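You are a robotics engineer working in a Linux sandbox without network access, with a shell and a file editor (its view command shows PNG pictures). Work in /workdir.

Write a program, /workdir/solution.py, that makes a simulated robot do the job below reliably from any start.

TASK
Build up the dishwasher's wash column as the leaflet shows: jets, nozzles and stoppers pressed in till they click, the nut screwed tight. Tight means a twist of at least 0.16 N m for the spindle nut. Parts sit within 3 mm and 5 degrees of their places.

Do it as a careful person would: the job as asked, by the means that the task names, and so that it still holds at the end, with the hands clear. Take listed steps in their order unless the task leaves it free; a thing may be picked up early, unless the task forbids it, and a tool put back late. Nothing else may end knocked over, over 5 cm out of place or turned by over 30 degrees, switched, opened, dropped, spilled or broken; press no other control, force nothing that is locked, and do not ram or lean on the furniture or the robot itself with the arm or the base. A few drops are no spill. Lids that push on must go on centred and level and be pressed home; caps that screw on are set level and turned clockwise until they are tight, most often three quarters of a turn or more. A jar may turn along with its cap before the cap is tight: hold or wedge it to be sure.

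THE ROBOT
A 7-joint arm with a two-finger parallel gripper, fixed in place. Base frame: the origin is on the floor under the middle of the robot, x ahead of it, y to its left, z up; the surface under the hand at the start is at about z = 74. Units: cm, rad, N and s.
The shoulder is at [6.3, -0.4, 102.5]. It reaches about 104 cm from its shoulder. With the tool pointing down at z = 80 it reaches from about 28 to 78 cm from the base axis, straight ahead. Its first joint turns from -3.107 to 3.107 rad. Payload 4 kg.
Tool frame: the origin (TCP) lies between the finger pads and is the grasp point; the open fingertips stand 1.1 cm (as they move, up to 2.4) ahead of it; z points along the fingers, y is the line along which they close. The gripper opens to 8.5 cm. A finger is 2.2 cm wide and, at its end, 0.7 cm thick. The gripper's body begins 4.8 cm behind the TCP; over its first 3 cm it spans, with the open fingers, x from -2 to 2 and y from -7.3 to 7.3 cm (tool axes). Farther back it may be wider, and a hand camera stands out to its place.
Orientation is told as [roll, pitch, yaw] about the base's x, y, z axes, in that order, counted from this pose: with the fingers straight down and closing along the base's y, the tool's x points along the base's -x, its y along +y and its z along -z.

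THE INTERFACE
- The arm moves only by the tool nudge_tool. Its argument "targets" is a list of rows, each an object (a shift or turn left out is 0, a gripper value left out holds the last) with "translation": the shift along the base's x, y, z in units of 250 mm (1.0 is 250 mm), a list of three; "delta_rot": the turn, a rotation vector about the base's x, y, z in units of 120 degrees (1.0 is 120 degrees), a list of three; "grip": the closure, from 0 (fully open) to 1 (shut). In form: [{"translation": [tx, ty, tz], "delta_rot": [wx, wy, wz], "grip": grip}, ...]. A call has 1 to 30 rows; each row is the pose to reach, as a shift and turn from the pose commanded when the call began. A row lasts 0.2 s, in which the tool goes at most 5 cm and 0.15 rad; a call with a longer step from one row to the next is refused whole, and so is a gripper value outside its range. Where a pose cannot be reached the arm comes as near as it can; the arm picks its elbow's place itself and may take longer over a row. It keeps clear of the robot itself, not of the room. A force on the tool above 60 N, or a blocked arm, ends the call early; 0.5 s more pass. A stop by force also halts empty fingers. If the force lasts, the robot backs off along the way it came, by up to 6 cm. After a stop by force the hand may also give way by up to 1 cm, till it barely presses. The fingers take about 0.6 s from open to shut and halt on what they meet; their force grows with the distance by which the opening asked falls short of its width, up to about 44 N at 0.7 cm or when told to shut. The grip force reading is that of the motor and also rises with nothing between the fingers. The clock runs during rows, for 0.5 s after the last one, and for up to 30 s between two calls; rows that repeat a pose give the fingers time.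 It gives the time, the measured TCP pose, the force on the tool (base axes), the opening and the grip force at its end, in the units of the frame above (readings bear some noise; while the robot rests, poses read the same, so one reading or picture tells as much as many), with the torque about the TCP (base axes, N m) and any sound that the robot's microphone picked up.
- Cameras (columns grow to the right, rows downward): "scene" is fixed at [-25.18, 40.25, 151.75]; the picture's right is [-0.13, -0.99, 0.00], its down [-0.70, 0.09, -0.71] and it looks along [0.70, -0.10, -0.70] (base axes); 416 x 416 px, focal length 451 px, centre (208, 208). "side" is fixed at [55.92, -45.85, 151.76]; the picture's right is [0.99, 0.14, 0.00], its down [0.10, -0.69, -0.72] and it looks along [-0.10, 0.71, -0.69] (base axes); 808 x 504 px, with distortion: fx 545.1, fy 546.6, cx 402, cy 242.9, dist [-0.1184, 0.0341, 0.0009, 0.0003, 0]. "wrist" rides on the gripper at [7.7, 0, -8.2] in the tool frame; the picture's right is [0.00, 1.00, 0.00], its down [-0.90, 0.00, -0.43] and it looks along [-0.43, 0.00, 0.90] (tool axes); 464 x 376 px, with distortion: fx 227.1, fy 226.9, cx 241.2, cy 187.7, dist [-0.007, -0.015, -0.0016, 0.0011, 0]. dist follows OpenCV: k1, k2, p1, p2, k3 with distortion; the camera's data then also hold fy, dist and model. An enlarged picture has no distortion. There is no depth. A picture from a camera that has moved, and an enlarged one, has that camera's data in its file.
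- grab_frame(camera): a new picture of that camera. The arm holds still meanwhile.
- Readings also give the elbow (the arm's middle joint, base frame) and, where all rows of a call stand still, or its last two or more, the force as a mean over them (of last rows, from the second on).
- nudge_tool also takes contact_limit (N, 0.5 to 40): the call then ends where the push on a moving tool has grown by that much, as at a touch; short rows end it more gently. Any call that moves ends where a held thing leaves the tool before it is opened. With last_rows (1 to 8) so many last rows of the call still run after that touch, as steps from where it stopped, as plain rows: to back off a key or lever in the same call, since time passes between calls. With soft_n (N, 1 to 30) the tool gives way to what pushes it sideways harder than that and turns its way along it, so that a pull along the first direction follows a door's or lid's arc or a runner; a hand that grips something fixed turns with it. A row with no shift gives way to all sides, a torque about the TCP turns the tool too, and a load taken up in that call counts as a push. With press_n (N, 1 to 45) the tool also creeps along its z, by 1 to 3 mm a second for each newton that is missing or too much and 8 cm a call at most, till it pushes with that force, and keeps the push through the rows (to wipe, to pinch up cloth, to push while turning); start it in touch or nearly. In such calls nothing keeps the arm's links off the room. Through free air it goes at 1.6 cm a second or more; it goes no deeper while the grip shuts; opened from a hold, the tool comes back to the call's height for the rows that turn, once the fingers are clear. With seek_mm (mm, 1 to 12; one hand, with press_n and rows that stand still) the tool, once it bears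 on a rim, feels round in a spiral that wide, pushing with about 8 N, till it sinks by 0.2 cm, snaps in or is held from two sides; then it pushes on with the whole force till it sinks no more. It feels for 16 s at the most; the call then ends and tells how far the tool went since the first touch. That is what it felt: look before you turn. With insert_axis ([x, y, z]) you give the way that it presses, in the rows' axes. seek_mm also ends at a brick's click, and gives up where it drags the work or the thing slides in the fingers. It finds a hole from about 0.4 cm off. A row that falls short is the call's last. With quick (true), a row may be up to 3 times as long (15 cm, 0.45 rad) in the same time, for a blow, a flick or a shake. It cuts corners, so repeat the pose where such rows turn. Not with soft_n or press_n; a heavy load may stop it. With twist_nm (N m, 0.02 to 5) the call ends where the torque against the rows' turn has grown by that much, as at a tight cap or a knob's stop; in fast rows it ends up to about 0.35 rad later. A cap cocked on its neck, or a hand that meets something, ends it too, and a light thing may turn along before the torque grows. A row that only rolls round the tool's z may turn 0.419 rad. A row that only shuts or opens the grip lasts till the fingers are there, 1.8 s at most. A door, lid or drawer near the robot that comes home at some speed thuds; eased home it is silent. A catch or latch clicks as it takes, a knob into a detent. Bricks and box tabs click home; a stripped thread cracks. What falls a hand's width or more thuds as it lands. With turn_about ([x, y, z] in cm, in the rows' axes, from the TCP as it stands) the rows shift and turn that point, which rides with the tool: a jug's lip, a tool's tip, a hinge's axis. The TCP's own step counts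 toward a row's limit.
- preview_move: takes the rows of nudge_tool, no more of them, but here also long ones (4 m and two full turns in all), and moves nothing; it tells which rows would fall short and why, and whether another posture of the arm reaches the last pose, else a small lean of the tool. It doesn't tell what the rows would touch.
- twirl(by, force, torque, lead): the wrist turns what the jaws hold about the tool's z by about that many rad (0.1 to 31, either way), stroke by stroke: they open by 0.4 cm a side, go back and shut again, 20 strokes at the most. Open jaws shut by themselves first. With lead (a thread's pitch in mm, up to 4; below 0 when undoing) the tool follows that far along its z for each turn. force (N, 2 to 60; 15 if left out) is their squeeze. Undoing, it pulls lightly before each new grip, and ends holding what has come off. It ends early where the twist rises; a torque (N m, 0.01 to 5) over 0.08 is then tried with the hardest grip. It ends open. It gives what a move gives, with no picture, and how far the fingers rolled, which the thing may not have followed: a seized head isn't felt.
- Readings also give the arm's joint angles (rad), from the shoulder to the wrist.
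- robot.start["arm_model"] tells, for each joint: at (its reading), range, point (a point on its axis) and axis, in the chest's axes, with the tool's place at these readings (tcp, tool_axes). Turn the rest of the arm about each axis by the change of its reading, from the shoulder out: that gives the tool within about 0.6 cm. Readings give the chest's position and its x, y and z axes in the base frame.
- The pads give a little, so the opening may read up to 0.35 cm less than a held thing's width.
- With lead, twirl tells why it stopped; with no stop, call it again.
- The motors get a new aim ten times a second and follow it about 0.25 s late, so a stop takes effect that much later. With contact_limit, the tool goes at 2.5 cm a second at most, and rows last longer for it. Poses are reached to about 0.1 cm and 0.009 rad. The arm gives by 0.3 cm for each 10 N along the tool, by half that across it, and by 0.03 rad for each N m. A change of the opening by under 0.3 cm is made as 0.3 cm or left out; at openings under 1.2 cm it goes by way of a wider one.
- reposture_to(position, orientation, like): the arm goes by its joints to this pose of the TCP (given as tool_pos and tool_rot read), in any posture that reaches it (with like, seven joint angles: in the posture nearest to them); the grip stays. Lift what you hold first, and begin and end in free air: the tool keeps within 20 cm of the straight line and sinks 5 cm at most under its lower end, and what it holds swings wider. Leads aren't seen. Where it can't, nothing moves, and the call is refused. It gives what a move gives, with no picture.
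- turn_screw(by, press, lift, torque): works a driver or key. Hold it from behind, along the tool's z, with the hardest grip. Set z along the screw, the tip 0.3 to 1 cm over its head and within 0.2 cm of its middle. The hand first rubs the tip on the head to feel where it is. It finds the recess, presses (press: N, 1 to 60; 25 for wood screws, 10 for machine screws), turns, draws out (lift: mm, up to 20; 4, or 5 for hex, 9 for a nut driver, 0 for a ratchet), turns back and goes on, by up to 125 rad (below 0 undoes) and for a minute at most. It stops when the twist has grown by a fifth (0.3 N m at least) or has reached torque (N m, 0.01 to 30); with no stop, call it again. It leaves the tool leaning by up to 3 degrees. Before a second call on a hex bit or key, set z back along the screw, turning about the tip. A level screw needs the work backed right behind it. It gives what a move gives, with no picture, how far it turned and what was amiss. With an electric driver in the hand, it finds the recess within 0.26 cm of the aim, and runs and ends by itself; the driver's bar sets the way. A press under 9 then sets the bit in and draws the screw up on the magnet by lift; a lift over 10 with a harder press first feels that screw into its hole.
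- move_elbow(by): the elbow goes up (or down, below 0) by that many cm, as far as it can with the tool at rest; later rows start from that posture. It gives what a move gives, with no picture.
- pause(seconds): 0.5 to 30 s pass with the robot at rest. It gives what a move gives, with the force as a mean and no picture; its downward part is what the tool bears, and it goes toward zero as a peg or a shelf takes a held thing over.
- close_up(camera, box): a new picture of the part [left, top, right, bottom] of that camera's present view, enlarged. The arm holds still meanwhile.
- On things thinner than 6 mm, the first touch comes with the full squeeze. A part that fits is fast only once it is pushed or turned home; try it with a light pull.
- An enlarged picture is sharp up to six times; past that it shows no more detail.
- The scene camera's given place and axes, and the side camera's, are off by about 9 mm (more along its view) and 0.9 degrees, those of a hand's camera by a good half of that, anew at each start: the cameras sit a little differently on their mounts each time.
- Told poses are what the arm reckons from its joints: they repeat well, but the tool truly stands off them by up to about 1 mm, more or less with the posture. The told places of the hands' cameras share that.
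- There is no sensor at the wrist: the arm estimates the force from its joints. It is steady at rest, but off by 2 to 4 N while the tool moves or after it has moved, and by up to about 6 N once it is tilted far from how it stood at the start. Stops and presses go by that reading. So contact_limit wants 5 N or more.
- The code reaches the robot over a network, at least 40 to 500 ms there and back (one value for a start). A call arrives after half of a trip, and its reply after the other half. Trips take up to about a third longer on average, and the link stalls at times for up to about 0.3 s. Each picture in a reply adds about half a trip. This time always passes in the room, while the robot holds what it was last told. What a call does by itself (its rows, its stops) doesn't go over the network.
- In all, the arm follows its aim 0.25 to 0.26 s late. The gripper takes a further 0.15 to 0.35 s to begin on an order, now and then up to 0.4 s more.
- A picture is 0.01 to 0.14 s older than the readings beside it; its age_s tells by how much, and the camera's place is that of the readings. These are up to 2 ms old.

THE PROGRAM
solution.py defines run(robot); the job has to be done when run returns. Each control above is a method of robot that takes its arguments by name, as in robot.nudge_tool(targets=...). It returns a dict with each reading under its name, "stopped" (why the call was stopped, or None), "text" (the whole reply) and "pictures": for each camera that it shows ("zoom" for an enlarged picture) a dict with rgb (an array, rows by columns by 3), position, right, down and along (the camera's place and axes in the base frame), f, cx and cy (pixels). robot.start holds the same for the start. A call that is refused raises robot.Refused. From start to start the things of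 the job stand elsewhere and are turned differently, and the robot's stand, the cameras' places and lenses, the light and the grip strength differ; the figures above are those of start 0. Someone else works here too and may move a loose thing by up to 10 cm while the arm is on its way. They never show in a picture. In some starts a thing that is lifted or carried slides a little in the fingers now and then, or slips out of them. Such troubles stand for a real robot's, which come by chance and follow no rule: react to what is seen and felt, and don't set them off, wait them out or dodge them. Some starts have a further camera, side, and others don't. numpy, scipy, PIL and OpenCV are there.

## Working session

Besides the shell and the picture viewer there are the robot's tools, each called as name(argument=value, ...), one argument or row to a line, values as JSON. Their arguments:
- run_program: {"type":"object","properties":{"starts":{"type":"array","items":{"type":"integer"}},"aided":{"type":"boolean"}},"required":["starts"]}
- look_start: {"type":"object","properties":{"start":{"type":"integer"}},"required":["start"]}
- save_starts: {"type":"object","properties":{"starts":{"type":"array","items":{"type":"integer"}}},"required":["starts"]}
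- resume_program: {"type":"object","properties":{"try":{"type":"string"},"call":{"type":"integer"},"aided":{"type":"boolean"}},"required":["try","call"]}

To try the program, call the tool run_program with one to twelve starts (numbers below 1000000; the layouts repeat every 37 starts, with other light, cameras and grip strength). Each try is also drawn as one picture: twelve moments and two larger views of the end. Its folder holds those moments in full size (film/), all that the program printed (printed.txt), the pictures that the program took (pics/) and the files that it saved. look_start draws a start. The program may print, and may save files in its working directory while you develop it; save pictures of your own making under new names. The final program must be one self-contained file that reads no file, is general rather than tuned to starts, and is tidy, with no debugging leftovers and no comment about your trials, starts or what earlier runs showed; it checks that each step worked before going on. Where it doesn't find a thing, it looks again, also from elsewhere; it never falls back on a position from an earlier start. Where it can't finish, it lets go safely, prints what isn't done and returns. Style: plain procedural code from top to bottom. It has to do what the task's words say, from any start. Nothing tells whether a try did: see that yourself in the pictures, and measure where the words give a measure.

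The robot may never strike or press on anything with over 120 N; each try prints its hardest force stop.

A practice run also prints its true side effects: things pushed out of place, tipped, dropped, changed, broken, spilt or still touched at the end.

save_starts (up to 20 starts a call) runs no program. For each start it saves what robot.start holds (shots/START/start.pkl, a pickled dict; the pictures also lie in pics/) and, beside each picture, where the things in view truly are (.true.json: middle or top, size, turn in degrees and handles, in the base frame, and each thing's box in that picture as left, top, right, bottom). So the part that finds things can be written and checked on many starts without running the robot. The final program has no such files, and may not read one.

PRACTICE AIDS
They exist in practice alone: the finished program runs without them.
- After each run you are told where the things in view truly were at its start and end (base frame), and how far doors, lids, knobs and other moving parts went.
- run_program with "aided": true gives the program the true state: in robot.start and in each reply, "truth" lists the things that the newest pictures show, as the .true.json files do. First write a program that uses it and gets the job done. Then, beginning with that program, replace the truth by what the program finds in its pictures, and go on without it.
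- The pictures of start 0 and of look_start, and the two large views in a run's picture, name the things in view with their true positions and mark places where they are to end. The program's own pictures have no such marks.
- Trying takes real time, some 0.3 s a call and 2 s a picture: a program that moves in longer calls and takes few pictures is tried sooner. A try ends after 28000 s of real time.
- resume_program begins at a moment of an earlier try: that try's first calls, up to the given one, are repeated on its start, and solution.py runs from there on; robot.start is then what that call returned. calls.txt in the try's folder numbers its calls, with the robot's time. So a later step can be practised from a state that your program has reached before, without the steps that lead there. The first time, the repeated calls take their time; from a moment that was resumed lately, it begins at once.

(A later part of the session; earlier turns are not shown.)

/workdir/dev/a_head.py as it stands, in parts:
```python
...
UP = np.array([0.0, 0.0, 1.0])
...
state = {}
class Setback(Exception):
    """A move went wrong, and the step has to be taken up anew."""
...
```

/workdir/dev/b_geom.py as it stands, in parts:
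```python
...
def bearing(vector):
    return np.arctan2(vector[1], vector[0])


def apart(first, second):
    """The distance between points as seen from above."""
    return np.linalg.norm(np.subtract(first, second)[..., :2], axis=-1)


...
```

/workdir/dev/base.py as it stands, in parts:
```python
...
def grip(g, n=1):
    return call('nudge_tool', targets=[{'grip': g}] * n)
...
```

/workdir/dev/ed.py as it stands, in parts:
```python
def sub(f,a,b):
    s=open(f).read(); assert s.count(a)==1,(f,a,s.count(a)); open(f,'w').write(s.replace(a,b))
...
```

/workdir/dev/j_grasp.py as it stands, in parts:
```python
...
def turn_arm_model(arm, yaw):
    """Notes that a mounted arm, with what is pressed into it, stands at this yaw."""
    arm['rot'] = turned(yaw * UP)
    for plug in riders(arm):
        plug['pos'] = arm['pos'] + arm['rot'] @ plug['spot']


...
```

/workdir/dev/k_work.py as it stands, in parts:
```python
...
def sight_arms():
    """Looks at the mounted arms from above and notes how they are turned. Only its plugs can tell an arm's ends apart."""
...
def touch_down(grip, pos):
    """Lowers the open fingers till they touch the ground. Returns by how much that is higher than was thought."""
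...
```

```bash
cd /workdir/dev; wc -l [a-y]_*.py; cat k_work.py
```

```text
   70 a_head.py
   99 b_geom.py
  139 c_pic.py
  178 d_hand.py
   35 e_cal.py
   72 f_look.py
  161 g_room.py
   92 h_find.py
  224 i_survey.py
  282 j_grasp.py
  502 k_work.py
   81 m_run.py
 1935 total


# ---------------------------------------------------------------- looking after things

def screened_by(things, pos, rot):
    """A test for fit: which points of a thing at this pose lie under or behind these parts."""
    def hidden(view, points):
        rays, found = unit(points @ rot.T + pos - view['pos']), np.zeros(len(points), bool)
        for thing in things:
            if thing['kind'] in ARM:
                arm = ARM[thing['kind']]
                for z in thing['pos'][2] - [0, arm['depth']]:
                    local = (view['pos'] + rays * (z - view['pos'][2]) / rays[:, 2:] - thing['pos']) @ thing['rot']
                    found |= (np.abs(local[:, :2]) < [arm['length'] / 2 + 0.1, arm['width'] / 2 + 0.1]).all(1)
            else:
                found |= np.linalg.norm(np.cross(rays, centre_of(thing) - view['pos']), axis=1) < HOLD[thing['kind']][0] + 0.45
        return found

    return hidden


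def carried():
    """The held part in the base frame."""
    held = state['held']
    return dict(held, pos=state['pos'] + state['rot'] @ held['pos'], rot=state['rot'] @ held['rot'])


def plugs_seen(arm, view, yaw):
    """How many of an arm's plugs a view shows where they would be at this yaw."""
    spots = [(plug['kind'], project(view, arm['pos'] + turned(yaw * UP) @ plug['spot'] + 0.8 * UP)) for plug in riders(arm)]
    return sum(colour_mask(sample(view['smooth'], pixel[None, None]), kind).item() for kind, pixel in spots if in_picture(view, pixel))


def refit_arm(arm, view, yaws):
    """A mounted arm's pose as a view shows it, tried from these yaws, and the share of its outline that is seen."""
    covers = [thing for thing in state['things'] if thing.get('mounted') and thing['pos'][2] > arm['pos'][2] - 0.1 and thing is not arm]
    now, trials = bearing(arm['rot'][:, 0]), []
    for yaw in yaws:
        turn_arm_model(arm, yaw)
        hidden = screened_by(covers + ([carried()] if state['held'] else []), arm['pos'], arm['rot'])
        trials.append(fit([view], arm['kind'], arm['pos'], arm['rot'], [0.06, 0.06, 0.03, 0.004, 0.004, 0.1], (8, 5, 3, 2, 2), hidden=hidden))
    turn_arm_model(arm, now)
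    return max(trials, key=lambda trial: trial[2] + 0.15 * plugs_seen(arm, view, bearing(trial[1][:, 0])))


def turn_to(arm, yaw):
    """The least turn that lays an arm along this yaw."""
    return wrap(2 * (yaw - bearing(arm['rot'][:, 0]))) / 2


def sight_arms():
    """Looks at the mounted arms from above and notes how they are turned. Only its plugs can tell an arm's ends apart."""
    arms = mounted('rinse arm') + mounted('wash arm')
    view = look_at(arms[0]['pos'], 24)
    if not view:
        raise Setback('the arms cannot be looked at')
    for arm in arms:
        edges, turns = outline(arm['kind'], None), np.radians(np.arange(-180, 180))
        yaws = bearing(arm['rot'][:, 0]) + turns
        scores = np.tile([best_shift(view, placed(edges, arm['pos'], turned(yaw * UP)), 2)[1] for yaw in yaws[:180]], 2)
        scores += [0.1 * plugs_seen(arm, view, yaw) - 0.003 * abs(turn) for yaw, turn in zip(yaws, turns)]
        tops = [index for index in np.argsort(-scores) if scores[index] == scores.take(range(index - 2, index + 3), mode='wrap').max()]
        _, rot, share = refit_arm(arm, view, yaws[tops[:6]])
        if share < 0.3 and arm is arms[0]:
            raise Setback(f'the {arm["kind"]} is not seen on the spindle')
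        yaw = bearing(arm['rot'][:, 0]) + turn_to(arm, bearing((rot if share > 0.3 else arms[0]['rot'])[:, 0]))
        turn_arm_model(arm, yaw + np.pi * (plugs_seen(arm, view, yaw + np.pi) > plugs_seen(arm, view, yaw) + 0.6))


def swing(arm, yaw):
    """Turns a mounted arm to a yaw, with one of its ends between the fingers."""
    sight_arms()
    path, width = swing_path(arm, yaw), ARM[arm['kind']]['width']
    if not path:
        raise Setback(f'the {arm["kind"]} cannot be turned')
    pos, rot = path[0]
    travel(pos + 4 * UP, rot, width + 1.6)
    expect(move(pos, step=0.5, contact_limit=8))
    set_width(width + 0.15)
    if not follow(path[1:], contact_limit=14)['stopped']:
        settle(*path[-1])
    turn_arm_model(arm, bearing(arm['rot'][:, 0]) + heading_of(state['rot']) - heading_of(rot))
    set_width(width + 1.6)
    shift(4 * UP)
    sight_arms()


def align_arms():
    """Turns the mounted arms to lie along and across the base. Returns whether they do."""
    arms = mounted('wash arm') + mounted('rinse arm')
    for _ in range(12):
        sight_arms()
        crooked = [arm for arm in arms if abs(turn_to(arm, proper_yaw(arm['kind']))) > 0.011]
        if not crooked:
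            return True
        arm, other = crooked[0], arms[crooked[0] is arms[0]]
        turn = turn_to(arm, proper_yaw(arm['kind']))
        aside = turn_to(other, bearing(arm['rot'][:, 0]) + np.clip(turn / 2, -0.4, 0.4) + np.pi / 2)
        options = [(arm, turn), (arm, turn - np.copysign(np.pi, turn))] + [(other, aside)] * int(abs(aside) > 0.1) + [(arm, turn / 2), (arm, turn / 4)]
        for which, angle in options:
            if swing_path(which, bearing(which['rot'][:, 0]) + angle):
                swing(which, bearing(which['rot'][:, 0]) + angle)
                break
    return False


def lose(part):
    """Notes that a part is no longer where it was thought to be."""
    state['things'] = others(part)
    state['last seen'].append((part['kind'], centre_of(part)))


def search(kind):
    """Looks for missing parts: round the places where they were last seen and, if none is at hand, all over the table."""
    while state['last seen']:
        lost, place = state['last seen'].pop()
        count, place = missing(lost), np.r_[place[:2], min(place[2], state['table'] + 1) if apart(place, state['column']['pos']) > 12 else place[2]]
        for span in (14, 30):
            view = look_at(place, span) if missing(lost) == count else None
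            for fallen in (False, True):
                if view and missing(lost) == count:
                    find_in([view], lost, fallen, tries=2)
        found = examine(lost, place, 0.0, []) if missing(lost) == count and lost not in ARM else None
        state['things'] += [found] if found else []
    for radius, spread, tries in ((58, 1.04, 4), (44, 1.3, 7), (52, 1.43, 12)):
        if not loose(kind):
            views = survey(azimuth(state['column']['pos']), spread, radius)
            for fallen in (False, True):
                find_in(views, kind, fallen, tries)
            map_clutter()
    if not loose(kind):
        raise Unfinished(f'no {kind} is to be found')


# ---------------------------------------------------------------- taking and laying down

def at_height(part, height, view):
    """The part, slid along the view's line of sight till its centre is at this height. One picture tells distance poorly."""
    sight = centre_of(part) - view['pos']
    return dict(part, pos=part['pos'] + sight * (height - centre_of(part)[2]) / sight[2])


def refit_loose(part, reach):
    """A part as a picture from here shows it near its known place, or None if it doesn't lie there like that."""
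    kind, view = part['kind'], picture_of(centre_of(part), 18 if part['kind'] in ARM else 8)
    offset = match(view, kind, part['pos'], part['rot'], reach)[0]
    pos, rot, share = fit([view], kind, part['pos'], part['rot'], [reach, reach, 0.2, 0.01, 0.01, 0.1], (7, 5, 3, 2, 2), shifts=[offset])
    return at_height(dict(part, pos=pos, rot=rot), centre_of(part)[2], view) if share > 0.45 else None


def sight_held():
    """The held part as a picture shows it in the base frame, the share of its outline that is seen, and the picture.

    A slight turn in the fingers is believed only where the outline is clear.
    """
    part = carried()
    kind, view = part['kind'], picture_of(centre_of(part), 12 if part['kind'] in ARM else 3.5 + 1.5 * HOLD[part['kind']][0])
    part['pos'] = state['pos'] + state['rot'] @ (state['as seen'] or state['held'])['pos']
    for turn in (0.1, 0.002):
        near, far = (fit([view], kind, part['pos'], part['rot'], [0.3, 0.05, 0.3, 0.002, turn, 0.002], (7, 5, 3, 2, 2), state['rot'], shifts)
                     for shifts in (None, [match(view, kind, part['pos'], part['rot'], 1.2)[0]]))
        pos, rot, share = far if far[2] > near[2] + 0.05 else near
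        if share > 0.7 or np.linalg.norm(turn_between(part['rot'], rot)) > 0.12:
            break
    return dict(part, pos=pos, rot=rot), share, view


def in_fingers(part):
    return in_hand(part, state['pos'], state['rot'], part['width'])


def touch_down(grip, pos):
    """Lowers the open fingers till they touch the ground. Returns by how much that is higher than was thought."""
    ground = pos[2] + grip['floor'] - grip['pos'][2] + (tip_reach(grip['opening']) - tip_reach(grip['held']['width'])) * abs(grip['rot'][2, 2])
    expect(move(np.r_[pos[:2], ground + 0.4], step=0.5, contact_limit=8))
    touched = shift(-0.75 * UP, step=0.08, contact_limit=5)['stopped']
    if state['pos'][2] > ground + 0.28:
        raise Setback('a finger met something')
    return state['pos'][2] - ground if touched else 0.0


def take(grip):
    """Picks a part up. It is looked at once more from just above, and again when the fingers have shut."""
    part, rot, width = grip['part'], grip['rot'], grip['held']['width']
    part.update(tried=part.get('tried', []) + [rot], parked=part.get('parked') and not part.get('tried'))
    travel(grip['pos'] + 3.5 * UP, rot, grip['opening'])
    seen = refit_loose(part, 1.0)
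    if not seen:
        lose(part)
        raise Setback(f'the {part["kind"]} is not where it was')
    moved, turn = centre_of(seen) - centre_of(part), turn_between(part['rot'], seen['rot'])[2]
    part.update(seen)
    if np.linalg.norm(moved) > 0.4 or abs(turn) > 0.1:
        part['tried'].pop()
        raise Setback(f'the {part["kind"]} has moved')
    pos = centre_of(part) + turned(turn * UP) @ (grip['pos'] + moved - centre_of(part))
    rot = turned(turn * UP) @ rot
    settle(pos + 3 * UP, rot)
    if grip['pos'][2] - grip['floor'] < 0.12:
        rise = touch_down(grip, pos) * UP
        pos, part['pos'] = pos + rise, part['pos'] + rise
    else:
        expect(move(pos, step=0.5, contact_limit=8))
    settle(pos, rot)
    set_width(0)
    if not (width - 0.45 if grip['for_seat'] else 0.5 * width) < state['width'] < width + 0.4:
        set_width(grip['opening'])
        lose(part)
        raise Setback(f'the fingers missed the {part["kind"]}')
    state['things'], state['held'] = others(part), in_hand(part, state['pos'], state['rot'], state['width'] + 0.1)
    if grip['for_seat']:
        seen, _, view = sight_held()
        state['held'], state['as seen'] = in_fingers(at_height(seen, centre_of(part)[2], view)), in_fingers(seen)
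    expect(shift(3 * UP, step=1.5))


def check_width():
    if state['width'] < state['held']['width'] - 0.5:
        raise Setback(f'the {state["held"]["kind"]} has left the fingers')


def check_hold():
    """Makes sure by a picture that the held part sits in the fingers as before; if it does not, notes how it sits now."""
    seen, share, _ = sight_held()
    now, before = in_fingers(seen), state['as seen']
    slide, sight = centre_of(now) - centre_of(before), unit(centre_of(before) - CAMERA)
    if np.linalg.norm(slide - 0.7 * (slide @ sight) * sight) > 0.1 or abs(upright_lean(now) - upright_lean(before)) > 0.08:
        state['held'] = dict(now, pos=now['pos'] + centre_of(state['held']) - centre_of(before))
        state['as seen'] = now if share > 0.3 else None
        raise Setback(f'the {now["kind"]} has slid in the fingers')


def let_go(rise=3.5):
    """Opens the fingers a little and lifts them. Returns the part as it was let go."""
    part = carried()
    set_width(part['width'] + 0.9)
    state['held'] = state['as seen'] = None
    shift(rise * UP, step=2)
    return dict(kind=part['kind'], pos=part['pos'], rot=part['rot'])


def shove(part, start, end, rot):
    """Pushes a part out into the open with the shut fingertips."""
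    travel(start + 3 * UP, rot, 0)
    lose(part)
    expect(move(start, step=0.3, contact_limit=6))
    move(end, step=0.2, contact_limit=8)
    shift(3 * UP)


def park():
    """Lays the held part down on a clear place, and looks at how it has come to rest."""
    way = parking(state['held'], parking_places(), room_map(state['things'], 0.8))
    if not way:
        raise Unfinished(f'there is no place to lay the {state["held"]["kind"]} down')
    travel(way['pos'] + 2 * UP, way['rot'])
    shift(-2.5 * UP, step=0.2, contact_limit=5)
    shift(0.1 * UP)
    part = let_go()
    found = examine(part['kind'], centre_of(part), bearing(part['rot'][:, 0]), [])
    if found:
        state['things'].append(dict(found, parked=True))
    else:
        lose(part)


# ---------------------------------------------------------------- mounting

def mouth(seat):
    """How far over its seat a part begins to go in."""
    kind = seat['kind']
    if on_spindle(kind):
        return state['column']['pos'][2] + SPINDLE_HEIGHT - seat['pos'][2] + (ARM[kind]['depth'] if kind in ARM else 0)
    return -PROFILE[kind][0][1] if kind in PLUGS else WELL_DEPTH


def sight_hole(seat):
    """Where a hole of a mounted arm is, seen in a picture from here, so that the errors of hand and camera drop out."""
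    arm = seat['mounted']
    turns = np.array([0, -0.15, 0.15, -0.3, 0.3, -0.5, 0.5, -0.75, 0.75, -1.0, 1.0]) / abs(seat['spot'][0])
    pos, rot, share = refit_arm(arm, picture_of(seat['pos'], 13), bearing(arm['rot'][:, 0]) + turns)
    if share < 0.6:
        sight_arms()
        raise Setback(f'the {arm["kind"]} has turned')
    turn_arm_model(arm, bearing(rot[:, 0]))
    seat['pos'] = arm['pos'] + arm['rot'] @ seat['spot']
    return pos + rot @ seat['spot']


def feel_in(way):
    """Lowers the held part into its well or onto the spindle, and feels round where it meets a rim or the spindle's shoulder.

    That would tilt a cup in the fingers, so a cup is only lifted and tried a little aside. Returns the hand's position with
    the part on its seat, or None if it has not gone in.
    """
    seat, rot, kind = way['seat'], way['rot'], way['seat']['kind']
    over = seat['pos'] - rot @ state['held']['pos'] + (mouth(seat) + 1.5) * UP
    inside = mouth(seat) - {'nut': 0.18, 'cup': 1.1}.get(kind, 0.8)
    enough = min(inside, way['short'] + {'bung': 0.35, 'nut': np.inf}.get(kind, 1.5))
    travel(over, rot)
    for ahead, aside in ((0, 0), (-0.2, 0), (0.2, 0), (0, 0.25), (0, -0.25), (-0.45, 0), (0.45, 0)):
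        check_hold()
        pos = seat['pos'] - rot @ state['held']['pos'] + ahead * flat(heading_of(rot)) + aside * rot[:, 1]
        settle(pos + (mouth(seat) + 0.5) * UP, rot)
        if not shift(-min(1.5, mouth(seat)) * UP, step=0.2, contact_limit=7)['stopped']:
            move(pos + (way['short'] or -0.6) * UP, step=0.5, contact_limit=7)
        for spiral in (3, 2):
            if state['pos'][2] > pos[2] + enough and kind != 'cup':
                act('nudge_tool', targets=[{}] * 2, press_n=8, seek_mm=spiral, insert_axis=[0, 0, -1])
        check_width()
        if state['pos'][2] < pos[2] + inside:
            return pos
        move(np.r_[state['pos'][:2], over[2]], rot)
    return None


def bear_on(seat, offsets):
    """Moves the hand by these offsets while it pushes on an arm. Returns how high it would stand if the arm did not give."""
    pos, rot = state['aim']
    expect(follow([(pos + offset, rot) for offset in offsets]))
    state['aim'] = pos + offsets[-1], rot
    return state['pos'][2] + ARM[seat['mounted']['kind']]['give'] * seat['spot'][0] ** 2 * state['reply']['force'][2]


def slide_in(way):
    """Sets the held plug down short of its hole, and draws it along the arm till it drops in.

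    The push keeps the arm from spinning away. Returns the hand's position with the plug on its seat, or None.
    """
    seat, rot = way['seat'], way['rot']
    over = seat['pos'] - rot @ state['held']['pos'] + (mouth(seat) + 1.5) * UP
    travel(over, rot)
    for aside in (0, 0, 0.15, -0.15, 0.3, -0.3):
        check_hold()
        pos = sight_hole(seat) - rot @ state['held']['pos']
        outward = unit(seat['mounted']['rot'] @ seat['spot'])
        start = pos - 0.5 * outward + aside * np.cross(UP, outward)
        settle(start + (mouth(seat) + 0.5) * UP, rot)
        if move(start + (mouth(seat) - sag(seat) - 0.7) * UP, step=0.2, contact_limit=6)['stopped']:
            before, past = bear_on(seat, [-0.12 * UP, -0.25 * UP]), (pos - state['pos']) @ outward
            draw = [(past + 0.45) * share * outward for share in np.arange(1, 8) / 7]
            after = bear_on(seat, draw + [(past + back) * outward - depth * UP for back, depth in ((0.45, 0.1), (0.4, 0.2), (0.25, 0.25), (0.1, 0.25))])
            check_width()
            if 'snap' in state['heard'] or after < before - 0.15:
                return pos
        shift(1.5 * UP, step=0.3)
        move(np.r_[state['pos'][:2], over[2]], rot)
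    return None


def press():
    """Pushes straight down, harder and harder, till a plug clicks home. Returns whether it did."""
    pos, rot = state['aim']
    for depth in np.arange(0.8, 3.7, 0.35):
        if 'snap' in state['heard'] or state['reply']['force'][2] > 36 or move(pos - depth * UP, rot, step=0.2)['stopped']:
            break
        state['aim'] = pos - depth * UP, rot
    return 'snap' in state['heard']


def sits(seat, reach=0.3, slant=0.09):
    """Whether a picture from here, or else one from above, shows a part upright on this seat, and not stuck higher up in a well."""
    def fitted(view, lift, shifts):
        def sunk(_, points):
            return seat['pos'][2] + lift + points[:, 2] < state['column']['pos'][2]

        return fit([view], kind, seat['pos'] + lift * UP, seat['rot'], [0.08, 0.08, 0.3, 0.05, 0.05, 0.05], (9, 7, 5, 3, 2), shifts=shifts, hidden=sunk)

    kind = seat['kind']
    for look in (picture_of, look_at):
        view = look(centre_of(seat), 20 if kind in ARM else 8)
        if view:
            trials = [fitted(view, lift, shifts) for lift in ((0, 1) if kind in IN_WELLS else (0,))
                      for shifts in (None, [match(view, kind, seat['pos'] + lift * UP, seat['rot'], 0.4)[0]])]
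            least = max([0.35] + [share for pos, _, share in trials[2:] if pos[2] > seat['pos'][2] + 0.6])
            if any(share > least and np.linalg.norm(pos - seat['pos']) < reach and rot[2, 2] > np.cos(slant) for pos, rot, share in trials):
                return True
    return False


def press_with_fingertips(plug):
    """Presses a plug home that was left standing in its hole."""
    sight_arms()
    offset, rot = pressing(plug)
    travel(plug['pos'] + offset + 2 * UP, rot, 0)
    top = sight_hole(plug) + offset
    if not sits(plug, 0.7, 0.3):
        lose(plug)
        return
    travel(top + UP, rot, 0)
    settle(top + UP, rot)
    shift(-2.7 * UP, step=0.2, contact_limit=7)
    plug['standing'] = not press()
    move(top + 0.3 * UP, rot, step=0.3)
    shift(3 * UP)


def push_into_well(seat):
    """Pushes a part down in its well with the fingertips. Returns whether its top is felt where it should be."""
    width = 3.3 if seat['kind'] == 'cup' else 0
    offset, rot = pressing(seat, width)
    travel(seat['pos'] + offset + 3.5 * UP, rot, width)
    touched = shift(-4.6 * UP, step=0.2, contact_limit=12)['stopped']
    height = (state['pos'] - seat['pos'] - offset)[2]
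    shift(3 * UP)
    return touched and abs(height) < 0.2


def tighten(seat):
    """Screws the nut down till the twist has risen twice running. The hand starts with the nut between its fingers."""
    level, rises = state['held']['pos'][2], 0
    state['held'] = state['as seen'] = None
    for _ in range(14):
        stopped = act('twirl', by=2 * np.pi, force=25, torque=NUT_TWIST, lead=NUT_PITCH)['stopped']
        rises = rises + 1 if stopped and 'torque' in stopped else 0
        if rises == 2:
            break
        settle(np.r_[seat['pos'][:2], max(state['pos'][2], seat['pos'][2] + level)], attitude(heading_of(state['rot'])))
    set_width(5)
    shift(4 * UP)
    return rises == 2 and sits(seat)


def put_on_seat(way):
    """Mounts the held part, and notes it as mounted once that is checked."""
    seat, kind = way['seat'], way['seat']['kind']
    state['heard'] = ''
    pos = slide_in(way) if kind in PLUGS else feel_in(way)
    if pos is None:
        park()
        return
    if kind == 'nut':
        done = tighten(seat)
    elif kind in PLUGS:
        seat['standing'], done = not press(), True
        move(pos + way['short'] * UP, way['rot'], step=0.25)
        let_go()
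    else:
        shift(0.1 * UP)
        let_go()
        done = sits(seat) or kind in IN_WELLS and push_into_well(seat)
    if done:
        state['things'].append(seat)
    else:
        lose(seat)
    if done and kind in ARM:
        sight_arms()


def regain():
    """After a setback: notes whether the part is still held, and lifts the hand clear."""
    if state['held'] and state['width'] < state['held']['width'] - 0.5:
        lose(carried())
        state['held'] = state['as seen'] = None
    shift(3 * UP, step=1.5)
    if state.pop('fell short', False):
        straighten_arm()


def trim_clutter(part):
    """Narrows the things round a part a little on the map, on which they stand wider than they are."""
    room, near = state['room'], np.zeros(state['room']['size'], np.uint8)
    cv2.circle(near, np.int32(cells_of(room, centre_of(part))).tolist(), int(8 / room['cell']), 1, cv2.FILLED)
    state['clutter'] = np.where(near, cv2.erode(state['clutter'], disc(room, room['cell'])), state['clutter'])


def fetch(kind):
    """Takes a part of this kind, or first makes room for that by swinging an arm aside or by pushing the part into the open."""
    search(kind)
    part = loose(kind)[0]
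    for _ in range(4):
        grip, arm, yaw = plan(kind)
        if grip:
            return swing(arm, yaw) if arm else take(grip)
        push = shoving(part)
        if push:
            return shove(part, *push)
        trim_clutter(part)
    raise Unfinished(f'the {kind} lies where the hand cannot take it')


def mount(kind):
    """Finds a part of this kind, and keeps at it till it is mounted."""
    count, setbacks = len(mounted(kind)), 0
    for _ in range(30):
        standing = [plug for plug in mounted(kind) if plug.get('standing')]
        try:
            if standing:
                press_with_fingertips(standing[0])
            elif len(mounted(kind)) > count:
                return
            elif not state['held']:
                setbacks = 0
                fetch(kind)
            elif state['as seen'] and setbacks < 3 and (way := seating(state['held'], seat_maps(kind))):
                put_on_seat(way)
            else:
                park()
        except Setback:
            setbacks += 1
            regain()
    raise Unfinished(f'the {kind} could not be mounted')
```

```bash
cd /workdir/dev; cat m_run.py; cat bx.sh; cat p8.py; cat ed.py
```

```text
# ---------------------------------------------------------------- the job

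def get_bearings():
    """Finds the column, calibrates the hand's camera on it, and finds the trays and the parts."""
    scene = act('grab_frame', camera='scene')['pictures']['scene']
    middle = scene['position'] + scene['along'] * (state['table'] - scene['position'][2]) / scene['along'][2]
    note_lens(act('grab_frame', camera='wrist')['pictures']['wrist'])
    if abs(state['reply']['joint angles'][2]) > 0.3:
        straighten_arm()
    move(np.r_[state['pos'][:2], max(state['pos'][2], state['table'] + 36)])
    edges = outline('column', None)
    for radius in (58, 48, 53):
        views = survey(azimuth(middle), 1.04, radius)
        finds = spot(views, window(middle, 44, 0.4), edges[edges[:, 2] == 0], state['table'] + BLOCK[2], np.radians(np.arange(0, 360, 4)), 0.35, 5)
        column = finds and dict(kind='column', pos=finds[0][1], rot=turned(finds[0][2] * UP))
        if column:
            trios = [stereo_views(azimuth(column['pos']) + turn) for turn in (-0.6, 0, 0.6)]
            if calibrate(column, views):
                break
    else:
        raise Unfinished('the base is not to be found')
    state.update(column=column, things=[column, dict(column, kind='spindle')])
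    views = [corrected(view, state['camera error']) for view in views]
    state['points'] = np.vstack([stereo_points([corrected(view, state['camera error']) for view in trio]) for trio in trios])
    for kind in TRAY:
        tray = find_tray(views, kind)
        state['things'] += [tray] if tray else []
    map_clutter()
    for kind in COUNT:
        find_in(views, kind)
        map_clutter()


def persist(step):
    """Does a step, and takes it up anew after a setback."""
    for _ in range(3):
        try:
            return step()
        except Setback as setback:
            trouble = setback
            regain()
    raise Unfinished(str(trouble))


def build():
    persist(get_bearings)
    for kind in LEAFLET:
        mount(kind)
    if not persist(align_arms):
        raise Unfinished('the arms are not in line with the base')


def withdraw():
    """Lays down what the hand holds, and lifts it clear."""
    if state['held']:
        try:
            persist(park)
        except Unfinished:
            shift(-30 * UP, step=0.4, contact_limit=7)
            let_go()
    move(np.r_[state['pos'][:2], max(state['pos'][2], state['table'] + 25)], contact_limit=15)


def prepare(robot):
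    state.update({'robot': robot, 'offset': np.zeros(3), 'equations': np.diag([1, 1, 0.3, 0.3, 0.3, 0]), 'camera error': np.zeros(6),
                  'heard': '', 'table': 74.0, 'room': window(SHOULDER, 110, 0.4), 'things': [], 'last seen': [], 'held': None, 'as seen': None})
    state['clutter'] = np.full(state['room']['size'], state['table'] + 20, np.float32)
    take_readings(robot.start)


def run(robot):
    prepare(robot)
    try:
        build()
        print('The wash column is built up.')
    except (Unfinished, Setback) as trouble:
        left = {kind: COUNT[kind] - sum(not part.get('standing') for part in mounted(kind)) for kind in LEAFLET}
        print(f'Not done: {trouble}. Still to be mounted:', ', '.join(f'{count} x {kind}' for kind, count in left.items() if count) or 'nothing')
    withdraw()
#!/bin/bash
cd /workdir; cat dev/[a-y]_*.py dev/z_exp.py dev/$1 > solution.py; python3 -c "import ast;ast.parse(open('solution.py').read())"
def experiment(robot):
    build()
def sub(f,a,b):
    s=open(f).read(); assert s.count(a)==1,(f,a,s.count(a)); open(f,'w').write(s.replace(a,b))
def cut(f,start,end,new):
    s=open(f).read(); i=s.index(start); j=s.index(end,i+1) if end else len(s); open(f,'w').write(s[:i]+new+s[j:])
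```

```bash
cd /workdir/dev; cat > e_tmp.txt <<'EOF'
EOF
rm e_tmp.txt
python3 - <<'EOF'
from ed import *
sub('k_work.py',"""    if share < 0.6:
        sight_arms()
        raise Setback(f'the {arm["kind"]} has turned')
    turn_arm_model(arm, bearing(rot[:, 0]))
    seat['pos'] = arm['pos'] + arm['rot'] @ seat['spot']
    return pos + rot @ seat['spot']
""","""    hole = pos + rot @ seat['spot']
    if share < (0.35 if apart(hole, arm['pos'] + arm['rot'] @ seat['spot']) < 0.3 else 0.6):
        sight_arms()
        raise Setback(f'the {arm["kind"]} has turned')
    turn_arm_model(arm, bearing(rot[:, 0]))
    seat['pos'] = arm['pos'] + arm['rot'] @ seat['spot']
    return hole
""")
sub('k_work.py',"""    if state['pos'][2] > ground + 0.28:
        raise Setback('a finger met something')
""","""    if state['pos'][2] > ground + (0.28 if grip['for_seat'] else 0.55):
        raise Setback('a finger met something')
""")
sub('k_work.py',"""        rise = touch_down(grip, pos) * UP
        pos, part['pos'] = pos + rise, part['pos'] + rise
""","""        rise = touch_down(grip, pos)
        pos, part['pos'] = pos + rise * UP, part['pos'] + (rise if grip['for_seat'] else min(rise, 0.2)) * UP
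""")
EOF
grep -n "def apart" -A3 b_geom.py; cat z_exp.py; cat a_head.py
```

```text
21:def apart(first, second):
22-    """The distance between points as seen from above."""
23-    return np.linalg.norm(np.subtract(first, second)[..., :2], axis=-1)
24-


# ---- experiment scaffolding
import pickle, traceback, time
LOG, OUT = [], []
np.set_printoptions(precision=2, suppress=True, linewidth=250)
def say(*a):
    OUT.append('%5.0f %3d ' % (state['reply']['t'], state['calls']) + ' '.join('%.2f' % x if isinstance(x, (float, np.floating)) else str(x) for x in a))
def brief(tag, r=None):
    r = r or state['reply']
    say(tag, 'p', r['tool_pos'], 'F', r['force'], 'w', r['width'], r['grip_force'], 'stop', (r['stopped'] or '')[:50], r.get('heard', ''))
def keep(tag, v):
    d = {k: x for k, x in v.items() if k not in ('smooth', 'rgb') and not isinstance(k, tuple)}
    d.update(tag=tag, p=state['pos'], R=state['rot'], width=state['width'], jpg=cv2.imencode('.jpg', v['rgb'], [1, 95])[1], held=state['held'], n=len(LOG))
    LOG.append(d)
    return v
def snapshot():
    return pickle.loads(pickle.dumps({k: v for k, v in state.items() if not isinstance(k, tuple) and k not in ('robot', 'reply', 'clutter', 'bulky', 'points')}))
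def fixed_shot(tag, point, span, cam='scene'):
    aim = state['aim']
    if cam not in state: state[cam] = act('grab_frame', camera=cam)['pictures'][cam]
    c = state[cam]
    q = np.array(point, float) - c['position']
    z = q @ c['along']
    u = np.array([c['cx'] + c['f'] * (q @ c['right']) / z, c['cy'] + c['f'] * (q @ c['down']) / z])
    size = np.array(c['rgb'].shape[1::-1], float)
    half = size / 2 * max(span * c['f'] / z / size[0], 1 / 6)
    u = np.clip(u, half, size - half)
    r = act('close_up', camera=cam, box=np.r_[u - half, u + half].tolist())
    state['aim'] = aim
    return keep(tag, r['pictures']['zoom'])
def wrap_call(name, before=None, after=None):
    f = globals()[name]
    def g(*a, **k):
        old = state['tag0'] = state.get('tag'); state['tag'] = name if name not in ('act', 'picture_of', 'fit', 'travel', 'look_at', 'picture_of_held') else old
        try:
            if before: before(*a, **k)
            r = f(*a, **k)
            if after: after(r, *a, **k)
            return r
        except Setback as e:
            if not hasattr(e, 'told'): e.told = 1; say('!! SETBACK in', name, str(e)[:150], state['pos'], 'w', state['width'], state['reply']['joint angles'], '#%d' % len(LOG))
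            raise
        finally:
            state['tag'] = old
    globals()[name] = g
deg = lambda a: '%.0f' % np.degrees(a)
def _act(r, name, **k):
    state['calls'] += 1
    if state['calls'] > state.get('limit', 9999): state['limit'] = 99999; raise KeyError('too many calls')
    j3 = r.get('joint angles', [0] * 7)[2]
    if name == 'reposture_to' or 'joint angles' in r and (r['joint angles'][5] < 0.3 or abs(r['joint angles'][1]) > 1.85 or abs(j3) > 1.6): say('      joints', name, state.get('tag'), r['joint angles'], r['tool_pos'], 'lean', deg(lean_of(state['rot'])), 'from %.2f' % state.get('j3', 0))
    state['j3'] = j3
    if name == 'twirl': brief('  twirl', r); say('     ', r['text'][r['text'].rfind(']]') + 2:][:40].replace('\n', ' | '))
    elif 'seek_mm' in k: say('   seek', r['text'][r['text'].rfind(']]') + 2:][:200].replace('\n', ' | '), r['tool_pos'])
    elif name == 'nudge_tool' and (r['stopped'] or r.get('heard')) and state['tag'] not in ('touch_down', 'park'): brief('   .%s %s' % (state['tag'], k.get('contact_limit', '')), r)
def _fit(r, views, kind, pos, rot, *a, **k):
    if state['tag'] == 'sight_held': LOG[-1].setdefault('fits', []).append((kind, r[0], r[1])); state['shares'] = state.get('shares', [])[-2:] + [round(float(r[2]), 2)]
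    elif state['tag'] in ('refit_loose', 'sits'):
        say('    fit', state['tag'], kind, 'share', float(r[2]), 'd', r[0] - pos, 'turn', np.degrees(turn_between(rot, r[1])).round(0), '#%d' % (len(LOG) - 1))
        LOG[-1].setdefault('fits', []).append((kind, r[0], r[1]))
    elif 'jpg' in LOG[-1]: LOG[-1]['last'] = (kind, r[0], r[1])
def _arm(r, arm, view, yaws):
    say('    arm', arm['kind'], 'share', float(r[2]), 'd', r[0] - arm['pos'], 'dyaw %.2f' % np.degrees(wrap(bearing(r[1][:, 0]) - bearing(arm['rot'][:, 0]))), 'off %.2f' % np.degrees(wrap(2 * (bearing(r[1][:, 0]) - proper_yaw(arm['kind']))) / 2), '#%d' % (len(LOG) - 1))
    LOG[-1]['fits'] = [(arm['kind'], r[0], r[1])]
def _plan(r, kind):
    g, arm, yaw = r
    if g: say('  plan', kind, 'seat' if g['for_seat'] else 'PARK', centre_of(g['part']), 'tilt', deg(np.arccos(g['part']['rot'][2, 2])), 'lean', deg(lean_of(g['rot'])), deg(lean_of(g['way']['rot'])), 'head', deg(wrap(heading_of(g['rot']) - azimuth(g['pos']))), 'w', g['held']['width'], g['opening'], 'cost', g['cost'], g['way']['cost'], 'short', g['way'].get('short', ''), 'SWING %s' % deg(wrap(yaw - bearing(arm['rot'][:, 0]))) if arm else '')
def _mount(kind):
    state['limit'] = min(state['calls'] + 260, 1500); say('MOUNT', kind); LOG.append(dict(tag='state', kind=kind, call=state['calls'], state=snapshot()))
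def _ident(t, views, kind, centre, reach):
    say('  identify', kind, centre, 'share', float(t[1]), t[0] and centre_of(t[0]), t[0] and t[0]['rot'][:, 2], '#%d' % (len(LOG) - 1))
    LOG[-1]['ask'] = (kind, centre)
    if t[0]: LOG[-1]['fits'] = [(kind, t[0]['pos'], t[0]['rot'])]
def instrument():
    wrap_call('act', after=_act)
    wrap_call('picture_of', after=lambda v, *a: keep(state['tag'], v))
    wrap_call('fit', after=_fit); wrap_call('refit_arm', after=_arm); wrap_call('plan', after=_plan); wrap_call('mount', before=_mount); wrap_call('identify', after=_ident)
    wrap_call('touch_down', after=lambda r, *a: say('   rise', float(r)))
    wrap_call('take', after=lambda r, g: say('   taken w', state['width'], 'held', state['held']['pos'], 'lean', deg(upright_lean(state['held'])), state.get('shares'), '#%d' % (len(LOG) - 1)))
    wrap_call('sight_held', after=lambda r: say('    held d', centre_of(in_fingers(r[0])) - centre_of(state['as seen'] or state['held']), 'y %.2f' % ((r[0]['pos'] - state['pos']) @ state['rot'][:, 1]), deg(upright_lean(in_fingers(r[0])) - upright_lean(state['as seen'] or state['held'])), state['shares'][-2:], '#%d' % (len(LOG) - 1)))
    wrap_call('bear_on', after=lambda r, s, o: say('    bear', float(r), state['pos'], state['reply']['force']))
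    for n in ('feel_in', 'slide_in'): wrap_call(n, before=lambda w: say('  seat', w['seat']['spot'], 'lean', deg(lean_of(w['rot'])), 'head', deg(wrap(heading_of(w['rot']) - azimuth(w['seat']['pos']))), 'short', float(w['short'])),
              after=lambda r, w: say('   fed', 'NO' if r is None else 'h %.2f sag %.2f' % (state['pos'][2] - r[2], sag(w['seat'])), state['heard']))
    wrap_call('press', before=lambda: state.update(p0=state['pos']), after=lambda r: say('   press', r, state['pos'] - state['p0'], state['reply']['force']))
    wrap_call('way_to', after=lambda r, *a: max(strain(*q) for q in r) > 1.05 and say('      PATH strain', float(max(strain(*q) for q in r)), state['tag0']))
    wrap_call('pressing', after=lambda r, p, *a: say('   pressing', p['spot'], 'lean', deg(lean_of(r[1])), 'head', deg(wrap(heading_of(r[1]) - bearing(p['mounted']['rot'] @ p['spot']))), 'load', float(effort(p['pos'] + r[0], r[1]))))
    wrap_call('trim_clutter', before=lambda p: say('  > TRIM'))
    wrap_call('sits', after=lambda r, *a: say('   sits', r))
    wrap_call('push_into_well', after=lambda r, s: say('   pushed', r, state['pos'] - s['pos']))
    wrap_call('tighten', after=lambda r, *a: say('   tight', r))
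    wrap_call('calibrate', after=lambda r, c, v: say('cal', r, state['camera error'], c['pos'], state['lens']['pos'] - CAMERA, state['offset']))
    for n in ('shove', 'search', 'swing', 'park', 'press_with_fingertips', 'align_arms', 'regain'): wrap_call(n, before=lambda *a, n=n: say('  >', n))
    for n in ('refit_loose', 'sight_hole', 'sight_arms', 'survey', 'stereo_views', 'examine', 'travel', 'put_on_seat'): wrap_call(n)
def begin(robot):
    state['calls'] = 0
    prepare(robot)
def run(robot):
    try:
        begin(robot); instrument()
        experiment(robot)
        say('DONE')
    except Exception as e:
        say('ENDED', repr(e) if isinstance(e, (Unfinished, Setback)) else traceback.format_exc()); print(OUT[-1][-400:])
    try: fixed_shot('end', state['column']['pos'] + 5 * UP, 40)
    except Exception: pass
    LOG.append(dict(tag='state', kind='end', state=snapshot(), clutter=state['clutter'], bulky=state.get('bulky'), points=np.float32(state.get('points', 0))))
    for d in LOG:
        if d['tag'] in ('stereo_views',): d.pop('jpg', None)
    pickle.dump(LOG, open('log.pkl', 'wb'))
    open('out.txt', 'w').write('\n'.join(OUT) + '\n')
def restore(robot, folder, call):
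    L = pickle.load(open('/workdir/runs/%s/log.pkl' % folder, 'rb'))
    S = [d for d in L if d['tag'] == 'state']
    state.update([d for d in S if d.get('call') == call][0]['state']); state.update({k: S[-1][k] for k in ('clutter', 'bulky', 'points')})
    LOG.append(dict(tag='none'))
    aim = state['aim']; act('pause', seconds=0.5); state['aim'] = aim
def verbose():
    def after(r, path, width=None, **k):
        say('      go', state['tag'], len(path), path[-1][0], k, '->', r['tool_pos'], r['force'], r['ft_torque'], 'w', r['width'], (r['stopped'] or '')[:200], r.get('heard', ''))
    f = globals()['follow']
    def g(path, width=None, **k):
        r = f(path, width, **k); after(r, path, width, **k); return r
    globals()['follow'] = g
"""Builds up the dishwasher's wash column in the order of the leaflet.

Lengths are in cm, angles in rad, forces in N. A pose is a position and a rotation matrix. The
hand's attitude is told by its heading (where the side with the camera points) and its lean about
the closing line (above 0 the camera is on the upper side).
"""
import cv2
import numpy as np
from scipy.optimize import least_squares
from scipy.spatial.transform import Rotation

UP = np.array([0.0, 0.0, 1.0])

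# Turned parts as (radius, height) outlines. Height 0 is the face that a part is seated on.
PROFILE = {
    'jet': [(0, -0.8), (0.36, -0.8), (0.45, -0.68), (0.45, 0), (0.8, 0), (0.8, 1.1), (0.48, 1.4), (0.2, 1.4), (0, 1.4)],
    'nozzle': [(0, -0.8), (0.22, -0.8), (0.32, -0.68), (0.32, 0), (0.7, 0), (0.7, 1.1), (0.42, 1.4), (0.1, 1.4), (0, 1.4)],
    'stopper': [(0, -0.8), (0.48, -0.8), (0.6, -0.68), (0.6, 0), (1.0, 0), (1.0, 1.0), (0, 1.25)],
    'bung': [(0, -2.2), (0.88, -2.2), (1.0, -2.08), (1.0, 0), (1.3, 0), (1.3, 1.25), (1.15, 1.4), (0, 1.4)],
    'ring': [(0.65, 0), (1.6, 0), (1.6, 0.8), (0.65, 0.8)],
    'bush': [(0.65, 0), (1.2, 0), (1.2, 1.6), (0.65, 1.6)],
    'nut': [(0.62, 0), (1.6, 0), (1.6, 1.5), (0.62, 1.5)],
    'cup': [(0, 0), (1.9, 0), (2.15, 0.4), (2.15, 3.1), (2.15, 3.4), (1.95, 3.4), (1.95, 0.28), (0, 0.28)],
}
COLOURED, TWO_SIDED, IN_WELLS = ('jet', 'nozzle', 'stopper', 'bung'), ('ring', 'bush', 'nut'), ('cup', 'bung')
# The parts that are pressed in: their arm, and their holes' distances from its hub.
PLUGS = {'stopper': ('wash arm', [14.4]), 'jet': ('wash arm', [5.2, 10.0]), 'nozzle': ('rinse arm', [6.5, 13.0])}
# How a part is held: its radius there, the stretch of its height that the pads touch, the height that they
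# should stay above, and how far over its seat it may be let go.
HOLD = {'jet': (0.8, 0, 1.1, 0.05, 0.4), 'nozzle': (0.7, 0, 1.1, 0.05, 0.4), 'stopper': (1.0, 0, 1.0, 0.05, 0.4),
        'bung': (1.3, 0, 1.25, -0.2, 1.0), 'cup': (2.15, 2.3, 3.4, 1.9, 0.9), 'ring': (1.6, 0, 0.8, -0.2, 3.2), 'bush': (1.2, 0, 1.6, 0, 2.5),
        'nut': (1.6, 0, 1.5, 0.2, 0.0), 'wash arm': (1.5, -1.6, 0, -1.6, 2.5), 'rinse arm': (1.15, -1.2, 0.4, -1.2, 2.5)}
# A part that is let go at more than this tilt falls back on its head.
TIPS_BACK = 2.0
# By this angle a spray arm lags behind the fingers that swing it.
FINGER_PLAY = 0.008
# Spray arms, from the middle of the upper face. rock is how far they tilt freely on the spindle, give how much further
# for each N cm, and holes are (distance from the hub, radius).
ARM = {
    'wash arm': dict(length=32.0, width=3.0, depth=1.6, hub=(1.5, 1.0), rock=0.05, give=0.00006, holes=[(5.2, 0.52), (10.0, 0.52), (14.4, 0.67)]),
    'rinse arm': dict(length=29.0, width=2.2, depth=1.2, hub=(1.15, 0.8), rock=0.067, give=0.00016, holes=[(6.5, 0.38), (13.0, 0.38)]),
}
# The column, from the middle of its block's upper face.
BLOCK = (20.0, 14.0, 3.0)
CUP_WELLS, CUP_WELL_RADIUS = [(6.2, 1.2), (-6.2, 1.2)], 2.275
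BUNG_WELL, BUNG_WELL_RADIUS = (0.0, -4.7), 1.075
WELL_DEPTH, BOSS_HEIGHT, SPINDLE_HEIGHT = 2.2, 2.0, 11.35
THICKNESS = {'ring': 0.8, 'wash arm': 2.6, 'bush': 1.6, 'rinse arm': 2.0}

# The trays, from the middle of the floor: the rack's middle and length, its holes, and the side of the arm's two rests.
TRAY = {
    'wash tray': dict(rack=(0.0, 27.8), holes=[(-12.5, 0.5), (-7.5, 0.5), (-2.5, 0.5), (2.5, 0.5), (7.5, 0.65), (12.5, 0.65)], rests=7.0),
    'rinse tray': dict(rack=(-5.0, 17.8), holes=[(-12.5, 0.36), (-7.5, 0.36), (-2.5, 0.36), (2.5, 0.36)], rests=-7.0),
}
TRAY_SIZE, TRAY_FLOOR, RIM = (34.0, 22.0), 0.4, 0.4
# How many there are of each part, in the order in which they are looked for.
COUNT = {'wash arm': 1, 'rinse arm': 1, 'jet': 4, 'stopper': 2, 'bung': 1, 'ring': 2, 'bush': 1, 'nozzle': 4, 'cup': 2, 'nut': 1}

LEAFLET = ['bung', 'cup', 'cup', 'ring', 'wash arm'] + ['stopper'] * 2 + ['jet'] * 4 + ['bush', 'rinse arm'] + ['nozzle'] * 4 + ['ring', 'nut']
NUT_TWIST, NUT_PITCH = 0.35, 1.75

state = {}


class Setback(Exception):
    """A move went wrong, and the step has to be taken up anew."""


class Unfinished(Exception):
    """The job cannot be carried on."""
```

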